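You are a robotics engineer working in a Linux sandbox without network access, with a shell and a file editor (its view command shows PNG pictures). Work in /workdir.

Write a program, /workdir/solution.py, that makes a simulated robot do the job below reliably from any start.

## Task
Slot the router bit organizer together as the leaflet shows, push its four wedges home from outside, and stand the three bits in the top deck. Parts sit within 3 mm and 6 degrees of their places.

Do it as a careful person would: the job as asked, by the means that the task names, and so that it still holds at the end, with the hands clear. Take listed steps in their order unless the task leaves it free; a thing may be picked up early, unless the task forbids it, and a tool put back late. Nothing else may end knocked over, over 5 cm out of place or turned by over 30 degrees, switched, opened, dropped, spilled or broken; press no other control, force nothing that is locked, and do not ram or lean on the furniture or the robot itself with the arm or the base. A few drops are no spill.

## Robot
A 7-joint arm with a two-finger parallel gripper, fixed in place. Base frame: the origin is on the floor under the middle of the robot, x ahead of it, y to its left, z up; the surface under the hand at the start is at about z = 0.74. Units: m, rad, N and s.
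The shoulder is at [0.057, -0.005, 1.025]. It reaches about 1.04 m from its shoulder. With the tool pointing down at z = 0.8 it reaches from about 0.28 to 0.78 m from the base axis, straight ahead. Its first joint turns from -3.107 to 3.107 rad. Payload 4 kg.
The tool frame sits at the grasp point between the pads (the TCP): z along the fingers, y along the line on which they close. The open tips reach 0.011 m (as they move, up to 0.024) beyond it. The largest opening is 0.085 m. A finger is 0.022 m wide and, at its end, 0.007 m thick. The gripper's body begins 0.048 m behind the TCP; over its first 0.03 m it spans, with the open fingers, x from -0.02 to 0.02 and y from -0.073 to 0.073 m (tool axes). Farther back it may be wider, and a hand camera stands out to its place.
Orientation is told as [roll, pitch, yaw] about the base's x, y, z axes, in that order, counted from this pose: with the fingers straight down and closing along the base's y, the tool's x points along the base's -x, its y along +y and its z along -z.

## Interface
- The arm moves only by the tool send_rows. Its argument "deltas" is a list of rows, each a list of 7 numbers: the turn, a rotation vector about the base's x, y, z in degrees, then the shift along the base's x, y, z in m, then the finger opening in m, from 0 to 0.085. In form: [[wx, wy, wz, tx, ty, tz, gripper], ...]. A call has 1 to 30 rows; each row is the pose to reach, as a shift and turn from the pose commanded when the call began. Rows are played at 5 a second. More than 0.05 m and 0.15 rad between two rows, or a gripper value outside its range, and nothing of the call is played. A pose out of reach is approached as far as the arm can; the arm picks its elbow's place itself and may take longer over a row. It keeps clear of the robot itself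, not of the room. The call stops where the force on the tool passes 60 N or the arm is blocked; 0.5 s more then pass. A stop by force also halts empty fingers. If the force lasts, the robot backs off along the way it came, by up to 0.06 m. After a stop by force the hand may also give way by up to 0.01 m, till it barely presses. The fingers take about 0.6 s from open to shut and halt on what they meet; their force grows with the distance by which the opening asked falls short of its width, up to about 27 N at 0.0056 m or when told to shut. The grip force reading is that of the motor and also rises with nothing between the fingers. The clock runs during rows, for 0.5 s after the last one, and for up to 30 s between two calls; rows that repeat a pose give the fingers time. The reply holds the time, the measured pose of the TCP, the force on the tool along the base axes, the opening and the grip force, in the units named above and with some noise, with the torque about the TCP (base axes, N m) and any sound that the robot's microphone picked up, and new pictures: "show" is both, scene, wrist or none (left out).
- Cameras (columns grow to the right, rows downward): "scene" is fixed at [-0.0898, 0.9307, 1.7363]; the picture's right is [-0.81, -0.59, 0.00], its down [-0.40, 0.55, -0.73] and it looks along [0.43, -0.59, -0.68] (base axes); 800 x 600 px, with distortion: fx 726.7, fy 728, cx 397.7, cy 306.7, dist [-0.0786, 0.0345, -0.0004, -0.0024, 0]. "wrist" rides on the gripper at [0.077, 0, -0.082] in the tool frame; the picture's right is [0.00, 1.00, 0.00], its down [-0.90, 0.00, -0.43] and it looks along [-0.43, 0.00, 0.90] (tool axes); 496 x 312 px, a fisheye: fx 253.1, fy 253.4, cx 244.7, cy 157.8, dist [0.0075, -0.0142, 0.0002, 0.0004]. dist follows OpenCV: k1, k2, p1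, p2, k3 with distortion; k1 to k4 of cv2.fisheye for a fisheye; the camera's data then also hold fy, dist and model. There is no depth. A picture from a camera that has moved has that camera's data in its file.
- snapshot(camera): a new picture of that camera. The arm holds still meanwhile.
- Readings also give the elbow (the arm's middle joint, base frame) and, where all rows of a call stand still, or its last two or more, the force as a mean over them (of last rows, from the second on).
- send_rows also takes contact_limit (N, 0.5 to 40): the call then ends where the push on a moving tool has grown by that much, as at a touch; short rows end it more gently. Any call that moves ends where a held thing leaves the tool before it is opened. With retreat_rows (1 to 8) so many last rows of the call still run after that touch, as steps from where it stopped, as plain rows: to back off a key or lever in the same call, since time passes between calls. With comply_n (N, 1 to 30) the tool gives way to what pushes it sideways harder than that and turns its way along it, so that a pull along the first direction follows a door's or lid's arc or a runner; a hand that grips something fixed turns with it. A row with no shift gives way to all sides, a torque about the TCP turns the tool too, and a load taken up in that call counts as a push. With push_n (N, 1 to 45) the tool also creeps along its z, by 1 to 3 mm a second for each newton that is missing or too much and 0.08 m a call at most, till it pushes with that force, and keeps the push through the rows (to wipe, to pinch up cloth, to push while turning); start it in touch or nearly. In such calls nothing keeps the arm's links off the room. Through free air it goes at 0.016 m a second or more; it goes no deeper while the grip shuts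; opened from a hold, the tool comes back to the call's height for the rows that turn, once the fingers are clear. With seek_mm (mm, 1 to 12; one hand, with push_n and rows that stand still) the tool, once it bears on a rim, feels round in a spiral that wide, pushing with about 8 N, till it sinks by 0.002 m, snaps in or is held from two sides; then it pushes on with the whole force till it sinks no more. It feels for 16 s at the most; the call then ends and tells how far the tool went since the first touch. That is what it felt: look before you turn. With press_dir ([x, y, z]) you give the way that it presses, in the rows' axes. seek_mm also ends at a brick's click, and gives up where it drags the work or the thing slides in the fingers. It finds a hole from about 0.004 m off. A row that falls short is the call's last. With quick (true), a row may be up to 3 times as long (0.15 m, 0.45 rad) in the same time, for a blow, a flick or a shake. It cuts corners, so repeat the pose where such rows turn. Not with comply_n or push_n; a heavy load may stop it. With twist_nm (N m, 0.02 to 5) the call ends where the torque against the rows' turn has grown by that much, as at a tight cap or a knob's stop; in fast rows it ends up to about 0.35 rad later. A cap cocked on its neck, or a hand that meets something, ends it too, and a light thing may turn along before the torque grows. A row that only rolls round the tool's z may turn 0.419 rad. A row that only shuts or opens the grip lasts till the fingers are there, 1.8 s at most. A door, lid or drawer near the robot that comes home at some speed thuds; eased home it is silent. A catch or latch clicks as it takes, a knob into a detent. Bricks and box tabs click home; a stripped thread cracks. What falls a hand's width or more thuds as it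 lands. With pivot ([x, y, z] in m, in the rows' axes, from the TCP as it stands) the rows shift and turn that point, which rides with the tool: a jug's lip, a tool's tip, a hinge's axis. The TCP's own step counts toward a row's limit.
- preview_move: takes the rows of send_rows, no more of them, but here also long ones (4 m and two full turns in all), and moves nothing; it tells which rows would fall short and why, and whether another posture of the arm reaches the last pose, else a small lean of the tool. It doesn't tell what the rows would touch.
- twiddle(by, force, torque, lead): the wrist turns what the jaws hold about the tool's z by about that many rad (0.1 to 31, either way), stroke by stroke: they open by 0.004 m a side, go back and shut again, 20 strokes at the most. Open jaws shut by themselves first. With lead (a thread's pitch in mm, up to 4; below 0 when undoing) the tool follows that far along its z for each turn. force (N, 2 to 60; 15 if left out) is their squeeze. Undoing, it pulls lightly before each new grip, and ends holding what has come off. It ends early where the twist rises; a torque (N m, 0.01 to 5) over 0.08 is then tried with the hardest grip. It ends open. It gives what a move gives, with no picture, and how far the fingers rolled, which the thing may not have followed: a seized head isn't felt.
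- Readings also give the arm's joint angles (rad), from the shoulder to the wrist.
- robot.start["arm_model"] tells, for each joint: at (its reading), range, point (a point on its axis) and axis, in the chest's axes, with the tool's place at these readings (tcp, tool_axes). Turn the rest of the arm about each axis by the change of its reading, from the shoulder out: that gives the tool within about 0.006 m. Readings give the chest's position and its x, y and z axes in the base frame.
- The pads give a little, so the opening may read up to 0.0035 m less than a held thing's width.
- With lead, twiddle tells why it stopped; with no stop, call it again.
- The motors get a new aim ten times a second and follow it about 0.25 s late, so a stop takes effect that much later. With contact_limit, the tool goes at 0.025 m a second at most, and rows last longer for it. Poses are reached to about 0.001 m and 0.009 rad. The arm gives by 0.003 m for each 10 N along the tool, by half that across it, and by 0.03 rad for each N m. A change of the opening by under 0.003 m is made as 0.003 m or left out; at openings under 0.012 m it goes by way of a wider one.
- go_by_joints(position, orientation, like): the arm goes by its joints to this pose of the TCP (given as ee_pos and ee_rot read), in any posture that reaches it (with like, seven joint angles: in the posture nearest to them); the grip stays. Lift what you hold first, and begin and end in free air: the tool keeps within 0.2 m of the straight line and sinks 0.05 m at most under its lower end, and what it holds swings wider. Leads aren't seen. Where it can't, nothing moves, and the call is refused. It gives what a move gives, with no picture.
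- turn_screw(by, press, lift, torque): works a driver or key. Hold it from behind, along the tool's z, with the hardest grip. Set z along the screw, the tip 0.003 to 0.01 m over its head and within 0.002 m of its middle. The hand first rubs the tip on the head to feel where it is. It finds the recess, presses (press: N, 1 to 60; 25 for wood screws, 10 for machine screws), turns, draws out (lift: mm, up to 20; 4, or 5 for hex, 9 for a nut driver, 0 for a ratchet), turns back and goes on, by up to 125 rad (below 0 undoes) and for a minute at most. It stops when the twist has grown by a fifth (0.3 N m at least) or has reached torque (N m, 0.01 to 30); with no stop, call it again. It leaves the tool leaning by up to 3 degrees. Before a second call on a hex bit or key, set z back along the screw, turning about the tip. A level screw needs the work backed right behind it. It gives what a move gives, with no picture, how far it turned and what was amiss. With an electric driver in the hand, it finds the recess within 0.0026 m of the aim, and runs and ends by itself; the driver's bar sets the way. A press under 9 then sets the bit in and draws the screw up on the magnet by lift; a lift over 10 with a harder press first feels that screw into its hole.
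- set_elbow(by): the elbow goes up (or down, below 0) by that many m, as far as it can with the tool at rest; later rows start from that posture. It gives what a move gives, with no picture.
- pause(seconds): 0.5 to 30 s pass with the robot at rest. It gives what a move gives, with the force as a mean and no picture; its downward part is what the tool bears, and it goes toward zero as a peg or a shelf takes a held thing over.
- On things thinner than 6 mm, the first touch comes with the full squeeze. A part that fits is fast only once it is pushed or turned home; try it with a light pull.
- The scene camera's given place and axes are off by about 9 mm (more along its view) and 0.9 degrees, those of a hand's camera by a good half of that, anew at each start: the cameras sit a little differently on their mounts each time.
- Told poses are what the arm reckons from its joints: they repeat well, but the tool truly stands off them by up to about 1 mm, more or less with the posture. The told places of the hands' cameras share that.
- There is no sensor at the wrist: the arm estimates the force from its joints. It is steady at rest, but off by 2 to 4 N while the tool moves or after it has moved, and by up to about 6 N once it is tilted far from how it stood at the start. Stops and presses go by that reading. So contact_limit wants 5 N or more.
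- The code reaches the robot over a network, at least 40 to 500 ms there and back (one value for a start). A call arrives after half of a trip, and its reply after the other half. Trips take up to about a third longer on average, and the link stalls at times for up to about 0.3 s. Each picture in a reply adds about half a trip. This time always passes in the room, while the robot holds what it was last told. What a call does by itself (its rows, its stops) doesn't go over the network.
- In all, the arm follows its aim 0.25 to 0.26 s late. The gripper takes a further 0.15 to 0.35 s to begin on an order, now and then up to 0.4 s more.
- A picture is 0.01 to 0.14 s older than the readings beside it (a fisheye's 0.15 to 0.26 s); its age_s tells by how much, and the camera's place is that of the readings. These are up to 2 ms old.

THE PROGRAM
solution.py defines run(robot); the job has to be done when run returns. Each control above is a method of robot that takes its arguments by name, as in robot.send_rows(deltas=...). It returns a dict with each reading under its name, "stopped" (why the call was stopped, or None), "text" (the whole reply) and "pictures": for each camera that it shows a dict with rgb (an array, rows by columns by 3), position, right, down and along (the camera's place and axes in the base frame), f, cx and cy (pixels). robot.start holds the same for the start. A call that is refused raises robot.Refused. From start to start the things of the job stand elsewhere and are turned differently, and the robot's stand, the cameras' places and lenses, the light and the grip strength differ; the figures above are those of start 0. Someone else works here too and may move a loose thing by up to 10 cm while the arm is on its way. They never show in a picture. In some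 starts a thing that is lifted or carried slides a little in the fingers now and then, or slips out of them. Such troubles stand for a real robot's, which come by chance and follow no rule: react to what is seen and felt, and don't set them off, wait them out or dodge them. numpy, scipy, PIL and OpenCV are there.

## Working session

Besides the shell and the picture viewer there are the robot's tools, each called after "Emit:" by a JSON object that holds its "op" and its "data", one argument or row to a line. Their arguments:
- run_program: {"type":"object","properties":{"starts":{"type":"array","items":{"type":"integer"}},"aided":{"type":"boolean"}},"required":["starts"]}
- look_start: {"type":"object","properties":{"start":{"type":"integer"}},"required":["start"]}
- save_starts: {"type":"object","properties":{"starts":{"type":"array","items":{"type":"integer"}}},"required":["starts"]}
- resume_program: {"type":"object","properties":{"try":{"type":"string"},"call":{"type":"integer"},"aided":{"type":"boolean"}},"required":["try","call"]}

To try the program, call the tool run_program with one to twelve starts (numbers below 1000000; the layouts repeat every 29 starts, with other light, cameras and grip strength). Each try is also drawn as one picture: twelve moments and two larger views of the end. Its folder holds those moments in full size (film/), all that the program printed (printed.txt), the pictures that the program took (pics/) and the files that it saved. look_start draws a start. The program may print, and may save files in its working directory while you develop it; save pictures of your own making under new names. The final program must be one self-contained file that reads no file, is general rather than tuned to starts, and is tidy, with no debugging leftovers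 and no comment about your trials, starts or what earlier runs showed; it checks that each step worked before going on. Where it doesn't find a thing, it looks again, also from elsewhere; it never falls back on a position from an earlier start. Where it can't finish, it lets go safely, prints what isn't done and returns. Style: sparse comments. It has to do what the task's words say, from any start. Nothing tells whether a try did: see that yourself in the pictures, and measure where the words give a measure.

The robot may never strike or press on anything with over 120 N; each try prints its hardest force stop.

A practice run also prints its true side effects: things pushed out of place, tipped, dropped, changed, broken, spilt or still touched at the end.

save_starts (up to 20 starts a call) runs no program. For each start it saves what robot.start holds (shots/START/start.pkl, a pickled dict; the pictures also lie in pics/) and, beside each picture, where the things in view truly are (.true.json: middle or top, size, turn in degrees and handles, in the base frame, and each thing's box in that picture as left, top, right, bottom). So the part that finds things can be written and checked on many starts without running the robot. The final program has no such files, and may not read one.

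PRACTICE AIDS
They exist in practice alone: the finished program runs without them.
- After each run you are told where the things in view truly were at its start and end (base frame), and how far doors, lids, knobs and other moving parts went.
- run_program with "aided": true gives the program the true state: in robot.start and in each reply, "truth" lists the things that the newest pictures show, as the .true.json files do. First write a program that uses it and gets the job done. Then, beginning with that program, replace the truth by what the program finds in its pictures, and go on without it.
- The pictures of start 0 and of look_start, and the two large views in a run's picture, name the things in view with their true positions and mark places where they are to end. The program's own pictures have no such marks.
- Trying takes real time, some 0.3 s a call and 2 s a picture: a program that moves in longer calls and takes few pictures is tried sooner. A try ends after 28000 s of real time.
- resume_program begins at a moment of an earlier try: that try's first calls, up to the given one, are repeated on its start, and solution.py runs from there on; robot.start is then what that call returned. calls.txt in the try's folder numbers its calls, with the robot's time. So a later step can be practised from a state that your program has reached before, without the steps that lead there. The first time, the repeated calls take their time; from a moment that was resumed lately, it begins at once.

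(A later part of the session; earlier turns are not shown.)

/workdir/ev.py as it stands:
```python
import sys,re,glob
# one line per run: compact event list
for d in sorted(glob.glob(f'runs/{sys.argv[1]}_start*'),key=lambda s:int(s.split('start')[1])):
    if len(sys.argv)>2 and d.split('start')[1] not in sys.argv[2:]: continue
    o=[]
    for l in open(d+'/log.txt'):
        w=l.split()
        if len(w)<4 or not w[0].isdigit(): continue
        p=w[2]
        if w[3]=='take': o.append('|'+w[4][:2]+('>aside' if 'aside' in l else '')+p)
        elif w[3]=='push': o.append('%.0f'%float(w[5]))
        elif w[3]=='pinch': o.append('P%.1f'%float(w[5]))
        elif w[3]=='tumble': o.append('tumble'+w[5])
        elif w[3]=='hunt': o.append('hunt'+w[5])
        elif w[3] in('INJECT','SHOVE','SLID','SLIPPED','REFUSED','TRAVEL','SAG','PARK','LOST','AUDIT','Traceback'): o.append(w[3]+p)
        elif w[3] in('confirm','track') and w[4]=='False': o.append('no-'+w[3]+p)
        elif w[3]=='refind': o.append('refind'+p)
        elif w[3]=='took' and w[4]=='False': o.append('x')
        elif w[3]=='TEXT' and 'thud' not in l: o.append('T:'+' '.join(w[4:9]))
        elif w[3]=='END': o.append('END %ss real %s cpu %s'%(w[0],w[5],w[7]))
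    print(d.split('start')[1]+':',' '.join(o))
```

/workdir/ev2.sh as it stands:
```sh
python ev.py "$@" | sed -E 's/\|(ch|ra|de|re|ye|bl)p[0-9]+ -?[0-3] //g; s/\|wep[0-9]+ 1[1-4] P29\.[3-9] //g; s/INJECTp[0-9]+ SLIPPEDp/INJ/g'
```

Emit:
{"op": "run_program", "data": {
  "starts": [98,99,100,101,102,103,104,105,106,107],
  "aided": true
}}

```text
start 98: the program ran to its end; ended at 1374 s after 666 calls; force stops 0; side effects: bits red on the floor; picture: runs/027_start98/film.png
truly, at the start (base frame, m): organizer floor middle [0.499, 0.072, 0.748], turned 113.0 degrees; stepped cheek middle [0.491, 0.345, 0.798], turned -90.0 degrees; stepped cheek middle [0.491, 0.405, 0.798], turned -90.0 degrees; notched rail middle [0.456, 0.5, 0.758], turned 168.0 degrees; drilled deck middle [0.348, -0.32, 0.746], turned 100.0 degrees; locking wedge middle [0.568, -0.112, 0.75], turned -131.0 degrees; locking wedge middle [0.567, -0.401, 0.75], turned 1.0 degrees; drilled deck middle [0.441, -0.187, 0.746], turned -98.0 degrees; locking wedge middle [0.335, 0.088, 0.75], turned -84.0 degrees; locking wedge middle [0.797, -0.178, 0.75], turned -14.0 degrees; red router bit middle [0.513, -0.361, 0.762], turned 10.0 degrees; yellow router bit middle [0.512, -0.228, 0.765], turned 116.0 degrees; blue router bit middle [0.522, -0.119, 0.766], turned -128.0 degrees; leaflet middle [0.8, 0.128, 0.873], turned -92.0 degrees
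truly, at the end (base frame, m): organizer floor middle [0.498, 0.072, 0.748], turned 113.0 degrees; stepped cheek middle [0.466, 0.14, 0.798], turned -68.0 degrees; stepped cheek middle [0.523, 0.001, 0.798], turned -67.0 degrees; notched rail middle [0.449, 0.052, 0.772], turned 112.0 degrees; drilled deck middle [0.526, 0.084, 0.83], turned 112.0 degrees; locking wedge middle [0.556, 0.012, 0.846], turned -67.0 degrees; locking wedge middle [0.442, 0.133, 0.812], turned 112.0 degrees; drilled deck middle [0.472, 0.061, 0.796], turned -68.0 degrees; locking wedge middle [0.502, -0.01, 0.812], turned -67.0 degrees; locking wedge middle [0.496, 0.155, 0.846], turned 112.0 degrees; red router bit middle [0.265, 0.084, 0.022], turned -26.0 degrees; yellow router bit middle [0.527, 0.084, 0.833], turned 153.0 degrees; blue router bit middle [0.542, 0.045, 0.834], turned -106.0 degrees
Stopped: the red bit was not found.
Not done: red bit

start 99: the program ran to its end; ended at 1161 s after 499 calls; force stops 0; side effects: none; picture: runs/027_start99/film.png
truly, at the start (base frame, m): organizer floor middle [0.535, 0.133, 0.748], turned -8.0 degrees; stepped cheek middle [0.491, 0.295, 0.798], turned -90.0 degrees; stepped cheek middle [0.491, 0.355, 0.798], turned -90.0 degrees; notched rail middle [0.417, 0.521, 0.758], turned 168.0 degrees; drilled deck middle [0.539, -0.424, 0.746], turned 104.0 degrees; locking wedge middle [0.339, -0.157, 0.75], turned -66.0 degrees; locking wedge middle [0.474, -0.043, 0.752], turned -171.0 degrees; drilled deck middle [0.411, -0.323, 0.746], turned -95.0 degrees; locking wedge middle [0.47, -0.137, 0.75], turned 78.0 degrees; locking wedge middle [0.506, -0.252, 0.75], turned -33.0 degrees; red router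 bit middle [0.515, -0.145, 0.762], turned -109.0 degrees; yellow router bit middle [0.571, -0.211, 0.765], turned -148.0 degrees; blue router bit middle [0.64, -0.114, 0.766], turned 161.0 degrees
truly, at the end (base frame, m): organizer floor middle [0.535, 0.132, 0.748], turned -9.0 degrees; stepped cheek middle [0.46, 0.14, 0.799], turned -9.0 degrees; stepped cheek middle [0.609, 0.117, 0.798], turned -9.0 degrees; notched rail middle [0.527, 0.08, 0.772], turned 171.0 degrees; drilled deck middle [0.531, 0.104, 0.796], turned 172.0 degrees; locking wedge middle [0.339, -0.157, 0.75], turned -66.0 degrees; locking wedge middle [0.474, -0.043, 0.752], turned -171.0 degrees; drilled deck middle [0.538, 0.152, 0.846], turned -8.0 degrees; locking wedge middle [0.47, -0.137, 0.75], turned 78.0 degrees; locking wedge middle [0.506, -0.252, 0.75], turned -33.0 degrees; red router bit middle [0.515, -0.145, 0.762], turned -109.0 degrees; yellow router bit middle [0.571, -0.211, 0.765], turned -148.0 degrees; blue router bit middle [0.64, -0.114, 0.766], turned 161.0 degrees; leaflet middle [0.817, 0.098, 0.873], turned -87.0 degrees
Stopped: the top deck would not go in.
Not done: top deck, lower wedge of the left cheek, lower wedge of the right cheek, top wedge of the left cheek, top wedge of the right cheek, red bit, yellow bit, blue bit

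start 100: the program ran to its end; ended at 1285 s after 681 calls; force stops 0; side effects: none; picture: runs/027_start100/film.png
truly, at the start (base frame, m): organizer floor middle [0.496, 0.107, 0.748], turned 9.0 degrees; stepped cheek middle [0.441, 0.295, 0.798], turned -90.0 degrees; stepped cheek middle [0.441, 0.355, 0.798], turned -90.0 degrees; notched rail middle [0.544, 0.54, 0.758], turned -162.0 degrees; drilled deck middle [0.31, -0.101, 0.746], turned -77.0 degrees; locking wedge middle [0.477, -0.04, 0.752], turned -76.0 degrees; locking wedge middle [0.664, -0.289, 0.75], turned 111.0 degrees; drilled deck middle [0.365, -0.4, 0.746], turned 28.0 degrees; locking wedge middle [0.67, -0.338, 0.75], turned 177.0 degrees; locking wedge middle [0.549, -0.114, 0.751], turned 38.0 degrees; red router bit middle [0.322, -0.289, 0.762], turned 111.0 degrees; yellow router bit middle [0.51, -0.24, 0.765], turned -152.0 degrees; blue router bit middle [0.564, -0.064, 0.766], turned 54.0 degrees; leaflet middle [0.759, 0.03, 0.873], turned -87.0 degrees
truly, at the end (base frame, m): organizer floor middle [0.496, 0.107, 0.748], turned 9.0 degrees; stepped cheek middle [0.57, 0.116, 0.798], turned 9.0 degrees; stepped cheek middle [0.422, 0.092, 0.798], turned 9.0 degrees; notched rail middle [0.504, 0.056, 0.772], turned 9.0 degrees; drilled deck middle [0.491, 0.138, 0.83], turned 9.0 degrees; locking wedge middle [0.577, 0.092, 0.812], turned 9.0 degrees; locking wedge middle [0.414, 0.125, 0.846], turned -171.0 degrees; drilled deck middle [0.5, 0.08, 0.796], turned 9.0 degrees; locking wedge middle [0.423, 0.066, 0.812], turned -171.0 degrees; locking wedge middle [0.567, 0.151, 0.846], turned 9.0 degrees; red router bit middle [0.45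, 0.132, 0.83], turned -179.0 degrees; yellow router bit middle [0.491, 0.138, 0.833], turned -113.0 degrees; blue router bit middle [0.532, 0.145, 0.834], turned 78.0 degrees; leaflet middle [0.759, 0.03, 0.873], turned -87.0 degrees
The organizer is built and the bits stand in it.

start 101: the program ran to its end; ended at 1350 s after 690 calls; force stops 0; side effects: none; picture: runs/027_start101/film.png
truly, at the start (base frame, m): organizer floor middle [0.285, 0.464, 0.748], turned 169.0 degrees; stepped cheek middle [0.174, 0.591, 0.798], turned -45.0 degrees; stepped cheek middle [0.132, 0.634, 0.798], turned -45.0 degrees; notched rail middle [-0.01, 0.658, 0.758], turned 39.0 degrees; drilled deck middle [0.5, 0.078, 0.746], turned 137.0 degrees; locking wedge middle [0.75, 0.202, 0.75], turned -71.0 degrees; locking wedge middle [0.441, 0.341, 0.752], turned 139.0 degrees; drilled deck middle [0.561, 0.199, 0.746], turned -35.0 degrees; locking wedge middle [0.478, 0.389, 0.752], turned 163.0 degrees; locking wedge middle [0.667, 0.208, 0.75], turned -152.0 degrees; red router bit middle [0.77, 0.277, 0.762], turned -136.0 degrees; yellow router bit middle [0.394, 0.271, 0.767], turned -91.0 degrees; blue router bit middle [0.384, 0.327, 0.768], turned 111.0 degrees
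truly, at the end (base frame, m): organizer floor middle [0.285, 0.464, 0.748], turned 169.0 degrees; stepped cheek middle [0.211, 0.474, 0.799], turned -11.0 degrees; stepped cheek middle [0.359, 0.445, 0.798], turned -11.0 degrees; notched rail middle [0.276, 0.412, 0.772], turned -11.0 degrees; drilled deck middle [0.292, 0.494, 0.83], turned 169.0 degrees; locking wedge middle [0.369, 0.478, 0.846], turned -13.0 degrees; locking wedge middle [0.214, 0.508, 0.846], turned 169.0 degrees; drilled deck middle [0.28, 0.435, 0.796], turned -11.0 degrees; locking wedge middle [0.204, 0.45, 0.812], turned 169.0 degrees; locking wedge middle [0.357, 0.42, 0.812], turned -11.0 degrees; red router bit middle [0.258, 0.964, 0.753], turned -3.0 degrees; yellow router bit middle [0.292, 0.493, 0.833], turned -83.0 degrees; blue router bit middle [0.332, 0.486, 0.834], turned 124.0 degrees
Stopped: the red bit was not found.
Not done: red bit

start 102: the program ran to its end; ended at 1197 s after 601 calls; force stops 0; side effects: none; picture: runs/027_start102/film.png
truly, at the start (base frame, m): organizer floor middle [0.365, 0.411, 0.748], turned 164.0 degrees; stepped cheek middle [0.21, 0.485, 0.798], turned -45.0 degrees; stepped cheek middle [0.167, 0.528, 0.798], turned -45.0 degrees; notched rail middle [0.064, 0.691, 0.758], turned -136.0 degrees; drilled deck middle [0.483, 0.016, 0.746], turned -51.0 degrees; locking wedge middle [0.79, 0.064, 0.75], turned 179.0 degrees; locking wedge middle [0.571, 0.318, 0.75], turned -5.0 degrees; drilled deck middle [0.622, 0.114, 0.746], turned -62.0 degrees; locking wedge middle [0.249, 0.246, 0.75], turned 76.0 degrees; locking wedge middle [0.313, 0.222, 0.751], turned 20.0 degrees; red router bit middle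 [0.768, 0.24, 0.762], turned -71.0 degrees; yellow router bit middle [0.483, 0.237, 0.767], turned 180.0 degrees; blue router bit middle [0.546, 0.159, 0.751], turned 127.0 degrees; leaflet middle [0.625, 0.535, 0.873], turned -37.0 degrees
truly, at the end (base frame, m): organizer floor middle [0.365, 0.411, 0.748], turned 164.0 degrees; stepped cheek middle [0.293, 0.428, 0.798], turned -16.0 degrees; stepped cheek middle [0.437, 0.387, 0.798], turned -16.0 degrees; notched rail middle [0.351, 0.361, 0.772], turned 164.0 degrees; drilled deck middle [0.375, 0.441, 0.83], turned -16.0 degrees; locking wedge middle [0.283, 0.406, 0.812], turned 164.0 degrees; locking wedge middle [0.433, 0.362, 0.812], turned -16.0 degrees; drilled deck middle [0.358, 0.384, 0.796], turned -16.0 degrees; locking wedge middle [0.301, 0.463, 0.846], turned 164.0 degrees; locking wedge middle [0.449, 0.419, 0.846], turned -16.0 degrees; red router bit middle [0.335, 0.453, 0.83], turned -72.0 degrees; yellow router bit middle [0.375, 0.442, 0.833], turned -150.0 degrees; blue router bit middle [0.415, 0.429, 0.834], turned -96.0 degrees; leaflet middle [0.625, 0.535, 0.873], turned -37.0 degrees
The organizer is built and the bits stand in it.

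start 103: the program ran to its end; ended at 545 s after 265 calls; force stops 0; side effects: none; picture: runs/027_start103/film.png
truly, at the start (base frame, m): organizer floor middle [0.421, -0.01, 0.748], turned -113.0 degrees; stepped cheek middle [0.442, 0.195, 0.798], turned -90.0 degrees; stepped cheek middle [0.442, 0.255, 0.798], turned -90.0 degrees; notched rail middle [0.44, 0.339, 0.758], turned -13.0 degrees; drilled deck middle [0.303, -0.353, 0.746], turned 97.0 degrees; locking wedge middle [0.568, -0.053, 0.75], turned 94.0 degrees; locking wedge middle [0.529, -0.228, 0.75], turned 21.0 degrees; drilled deck middle [0.422, -0.388, 0.746], turned -90.0 degrees; locking wedge middle [0.506, -0.341, 0.75], turned 76.0 degrees; locking wedge middle [0.579, -0.474, 0.75], turned -58.0 degrees; red router bit middle [0.417, -0.183, 0.764], turned -178.0 degrees; yellow router bit middle [0.74, -0.335, 0.765], turned 157.0 degrees; blue router bit middle [0.471, -0.183, 0.768], turned 144.0 degrees; leaflet middle [0.759, -0.024, 0.873], turned -76.0 degrees
truly, at the end (base frame, m): organizer floor middle [0.421, -0.01, 0.748], turned -113.0 degrees; stepped cheek middle [0.448, 0.06, 0.799], turned -113.0 degrees; stepped cheek middle [0.668, -0.035, 0.773], turned -165.0 degrees; notched rail middle [0.44, 0.339, 0.758], turned -13.0 degrees; drilled deck middle [0.303, -0.353, 0.746], turned 97.0 degrees; locking wedge middle [0.568, -0.053, 0.75], turned 94.0 degrees; locking wedge middle [0.529, -0.228, 0.75], turned 21.0 degrees; drilled deck middle [0.422, -0.388, 0.746], turned -90.0 degrees; locking wedge middle [0.506, -0.341, 0.75], turned 76.0 degrees; locking wedge middle [0.579, -0.474, 0.75], turned -58.0 degrees; red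 router bit middle [0.417, -0.183, 0.764], turned -178.0 degrees; yellow router bit middle [0.74, -0.335, 0.765], turned 157.0 degrees; blue router bit middle [0.471, -0.183, 0.768], turned 144.0 degrees
Stopped: the cheek was not found.
Not done: right cheek, rail, lower deck, top deck, lower wedge of the left cheek, lower wedge of the right cheek, top wedge of the left cheek, top wedge of the right cheek, red bit, yellow bit, blue bit

start 104: the program ran to its end; ended at 1092 s after 601 calls; force stops 0; side effects: none; picture: runs/027_start104/film.png
truly, at the start (base frame, m): organizer floor middle [0.343, 0.507, 0.748], turned -47.0 degrees; stepped cheek middle [0.21, 0.627, 0.798], turned -45.0 degrees; stepped cheek middle [0.167, 0.669, 0.798], turned -45.0 degrees; notched rail middle [0.002, 0.722, 0.758], turned -72.0 degrees; drilled deck middle [0.535, 0.105, 0.746], turned -50.0 degrees; locking wedge middle [0.431, 0.576, 0.75], turned -37.0 degrees; locking wedge middle [0.42, 0.36, 0.752], turned 104.0 degrees; drilled deck middle [0.551, 0.208, 0.746], turned -43.0 degrees; locking wedge middle [0.566, 0.292, 0.75], turned 6.0 degrees; locking wedge middle [0.767, 0.421, 0.75], turned 134.0 degrees; red router bit middle [0.761, 0.176, 0.762], turned 27.0 degrees; yellow router bit middle [0.808, 0.364, 0.765], turned 38.0 degrees; blue router bit middle [0.677, 0.277, 0.766], turned 65.0 degrees
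truly, at the end (base frame, m): organizer floor middle [0.343, 0.508, 0.748], turned -47.0 degrees; stepped cheek middle [0.29, 0.56, 0.798], turned -47.0 degrees; stepped cheek middle [0.392, 0.45, 0.798], turned -47.0 degrees; notched rail middle [0.306, 0.472, 0.772], turned -47.0 degrees; drilled deck middle [0.367, 0.529, 0.83], turned -47.0 degrees; locking wedge middle [0.42, 0.472, 0.846], turned -47.0 degrees; locking wedge middle [0.271, 0.546, 0.812], turned 133.0 degrees; drilled deck middle [0.324, 0.489, 0.796], turned -47.0 degrees; locking wedge middle [0.377, 0.432, 0.812], turned -47.0 degrees; locking wedge middle [0.314, 0.586, 0.846], turned 133.0 degrees; red router bit middle [0.339, 0.56, 0.83], turned 85.0 degrees; yellow router bit middle [0.367, 0.529, 0.833], turned 97.0 degrees; blue router bit middle [0.396, 0.498, 0.834], turned 93.0 degrees
The organizer is built and the bits stand in it.

start 105: the program ran to its end; ended at 956 s after 519 calls; force stops 0; side effects: none; picture: runs/027_start105/film.png
truly, at the start (base frame, m): organizer floor middle [0.404, 0.045, 0.748], turned -89.0 degrees; stepped cheek middle [0.441, 0.195, 0.798], turned -90.0 degrees; stepped cheek middle [0.441, 0.255, 0.798], turned -90.0 degrees; notched rail middle [0.477, 0.307, 0.758], turned -175.0 degrees; drilled deck middle [0.361, -0.388, 0.746], turned 20.0 degrees; locking wedge middle [0.542, -0.172, 0.752], turned 130.0 degrees; locking wedge middle [0.476, -0.288, 0.75], turned -128.0 degrees; drilled deck middle [0.518, -0.483, 0.746], turned 90.0 degrees; locking wedge middle [0.345, -0.284, 0.75], turned 172.0 degrees; locking wedge middle [0.484, -0.137, 0.752], turned 6.0 degrees; red router bit middle [0.63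, -0.436, 0.762], turned 26.0 degrees; yellow router bit middle [0.366, -0.15, 0.767], turned 16.0 degrees; blue router bit middle [0.688, -0.369, 0.766], turned -162.0 degrees; leaflet middle [0.731, -0.054, 0.873], turned -90.0 degrees
truly, at the end (base frame, m): organizer floor middle [0.403, 0.046, 0.748], turned -89.0 degrees; stepped cheek middle [0.399, 0.121, 0.798], turned -89.0 degrees; stepped cheek middle [0.401, -0.029, 0.799], turned -89.0 degrees; notched rail middle [0.351, 0.045, 0.772], turned -89.0 degrees; drilled deck middle [0.376, 0.046, 0.796], turned 91.0 degrees; locking wedge middle [0.374, 0.124, 0.812], turned 91.0 degrees; locking wedge middle [0.376, -0.032, 0.812], turned -89.0 degrees; drilled deck middle [0.435, 0.047, 0.83], turned 91.0 degrees; locking wedge middle [0.436, -0.031, 0.846], turned -89.0 degrees; locking wedge middle [0.433, 0.125, 0.846], turned 91.0 degrees; red router bit middle [0.435, 0.089, 0.83], turned 72.0 degrees; yellow router bit middle [0.435, 0.047, 0.833], turned 47.0 degrees; blue router bit middle [0.435, 0.005, 0.834], turned -72.0 degrees; leaflet middle [0.731, -0.054, 0.873], turned -90.0 degrees
The organizer is built and the bits stand in it.

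start 106: the program ran to its end; ended at 1177 s after 624 calls; force stops 0; side effects: none; picture: runs/027_start106/film.png
truly, at the start (base frame, m): organizer floor middle [0.286, 0.402, 0.748], turned -129.0 degrees; stepped cheek middle [0.174, 0.591, 0.798], turned -45.0 degrees; stepped cheek middle [0.132, 0.634, 0.798], turned -45.0 degrees; notched rail middle [0.084, 0.752, 0.758], turned -114.0 degrees; drilled deck middle [0.431, 0.137, 0.746], turned -52.0 degrees; locking wedge middle [0.501, 0.316, 0.751], turned 133.0 degrees; locking wedge middle [0.537, 0.153, 0.75], turned -91.0 degrees; drilled deck middle [0.689, 0.159, 0.746], turned 31.0 degrees; locking wedge middle [0.552, 0.239, 0.75], turned -43.0 degrees; locking wedge middle [0.493, 0.378, 0.752], turned -32.0 degrees; red router bit middle [0.415, 0.538, 0.762], turned 119.0 degrees; yellow router bit middle [0.489, 0.24, 0.765], turned -18.0 degrees; blue router bit middle [0.585, 0.052, 0.766], turned -145.0 degrees
truly, at the end (base frame, m): organizer floor middle [0.286, 0.401, 0.748], turned -130.0 degrees; stepped cheek middle [0.24, 0.342, 0.798], turned 49.0 degrees; stepped cheek middle [0.338, 0.456, 0.798], turned 49.0 degrees; notched rail middle [0.326, 0.367, 0.772], turned -131.0 degrees; drilled deck middle [0.263, 0.421, 0.83], turned 49.0 degrees; locking wedge middle [0.212, 0.363, 0.846], turned -131.0 degrees; locking wedge middle [0.358, 0.442, 0.812], turned 49.0 degrees; drilled deck middle [0.307, 0.383, 0.796], turned -131.0 degrees; locking wedge middle [0.313, 0.48, 0.846], turned 49.0 degrees; locking wedge middle [0.257, 0.325, 0.812], turned -131.0 degrees; red router bit middle [0.236, 0.39, 0.83], turned 123.0 degrees; yellow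 router bit middle [0.263, 0.421, 0.833], turned 157.0 degrees; blue router bit middle [0.29, 0.453, 0.834], turned -96.0 degrees
The organizer is built and the bits stand in it.

start 107: the program ran to its end; ended at 1198 s after 589 calls; force stops 0; side effects: none; picture: runs/027_start107/film.png
truly, at the start (base frame, m): organizer floor middle [0.33, 0.5, 0.748], turned 136.0 degrees; stepped cheek middle [0.174, 0.591, 0.798], turned -45.0 degrees; stepped cheek middle [0.132, 0.634, 0.798], turned -45.0 degrees; notched rail middle [0.072, 0.797, 0.758], turned -92.0 degrees; drilled deck middle [0.433, 0.122, 0.746], turned -43.0 degrees; locking wedge middle [0.67, 0.372, 0.75], turned 94.0 degrees; locking wedge middle [0.237, 0.299, 0.75], turned -28.0 degrees; drilled deck middle [0.51, 0.27, 0.747], turned 166.0 degrees; locking wedge middle [0.721, 0.318, 0.75], turned -87.0 degrees; locking wedge middle [0.61, 0.076, 0.75], turned 18.0 degrees; red router bit middle [0.706, 0.468, 0.762], turned -162.0 degrees; yellow router bit middle [0.657, 0.207, 0.765], turned 114.0 degrees; blue router bit middle [0.558, 0.125, 0.766], turned 49.0 degrees
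truly, at the end (base frame, m): organizer floor middle [0.33, 0.5, 0.748], turned 136.0 degrees; stepped cheek middle [0.382, 0.446, 0.798], turned -44.0 degrees; stepped cheek middle [0.273, 0.549, 0.798], turned -44.0 degrees; notched rail middle [0.294, 0.462, 0.772], turned -44.0 degrees; drilled deck middle [0.352, 0.523, 0.83], turned -44.0 degrees; locking wedge middle [0.296, 0.576, 0.846], turned 136.0 degrees; locking wedge middle [0.367, 0.426, 0.812], turned -44.0 degrees; drilled deck middle [0.311, 0.48, 0.796], turned 136.0 degrees; locking wedge middle [0.408, 0.469, 0.846], turned -44.0 degrees; locking wedge middle [0.255, 0.533, 0.812], turned 136.0 degrees; red router bit middle [0.322, 0.552, 0.83], turned -115.0 degrees; yellow router bit middle [0.352, 0.523, 0.833], turned 161.0 degrees; blue router bit middle [0.382, 0.494, 0.834], turned 95.0 degrees; leaflet middle [0.534, 0.666, 0.873], turned -39.0 degrees
The organizer is built and the bits stand in it.
```

```bash
cd /workdir; ls; ls runs | tail -8; sh ev2.sh 027 99 103 | cut -c1-200 | head -120
```

```text
au.py
build.py
ca.py
cal0.npy
cal0.py
cal0b.npy
cb.py
cb0.pkl
cb1.pkl
colours.pkl
cr.py
crops.py
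dev.py
dims.py
dims2.py
dr.py
dr2.py
e.py
e1.py
e2.py
e3.py
e4.py
ed.py
ev.py
ev2.sh
ex2.py
ex3.py
ex4.py
fails.pkl
fe.py
geo.py
gs.py
hb.py
hb2.py
held.py
hook.py
inject.py
k0.py
lg.sh
log.txt
m1.py
maps.py
mont.py
nc.py
o1.txt
o2.txt
o3.txt
o4.txt
p1.py
p2.py
p3.py
p4.py
p5.py
p6.py
pics
pl.py
pl2.py
pl3.py
pl4.py
probe.py
q1.py
q2.py
q3.py
q4.py
r1.py
res.py
resume_state.py
rt.py
runs
rv.py
sb.py
sg.sh
sheet.py
shots
show.py
sm.py
sm2.py
solution.py
src
src_v13
src_v14
src_v15
src_v16
src_v17
src_v18
src_v19
start0
sv.py
t1.py
t2.py
t3.py
t4.py
t5.py
t6.py
tk.py
tr.py
tw.py
v
zs.py
027_start102
027_start103
027_start104
027_start105
027_start106
027_start107
027_start98
027_start99
99: |dep36 INJ40 hunt0.69 refindp43 |dep52 INJ56 hunt0.67 refindp59 |de>asidep59 no-confirmp61 no-confirmp61 hunt0.68 refindp64 x |de>asidep64 no-confirmp66 no-confirmp66 hunt0.69 refindp69 x |de>asid
103: |chp9 INJ13 hunt0.25 no-confirmp16 hunt0.6 refindp22 |chp22 INJ26 hunt0.19 no-confirmp29 hunt0.22 hunt0.26 refindp41 |chp41 INJ45 hunt0.62 refindp48 |chp48 INJ52 hunt0.72 refindp55 |ch>asidep55 S
```

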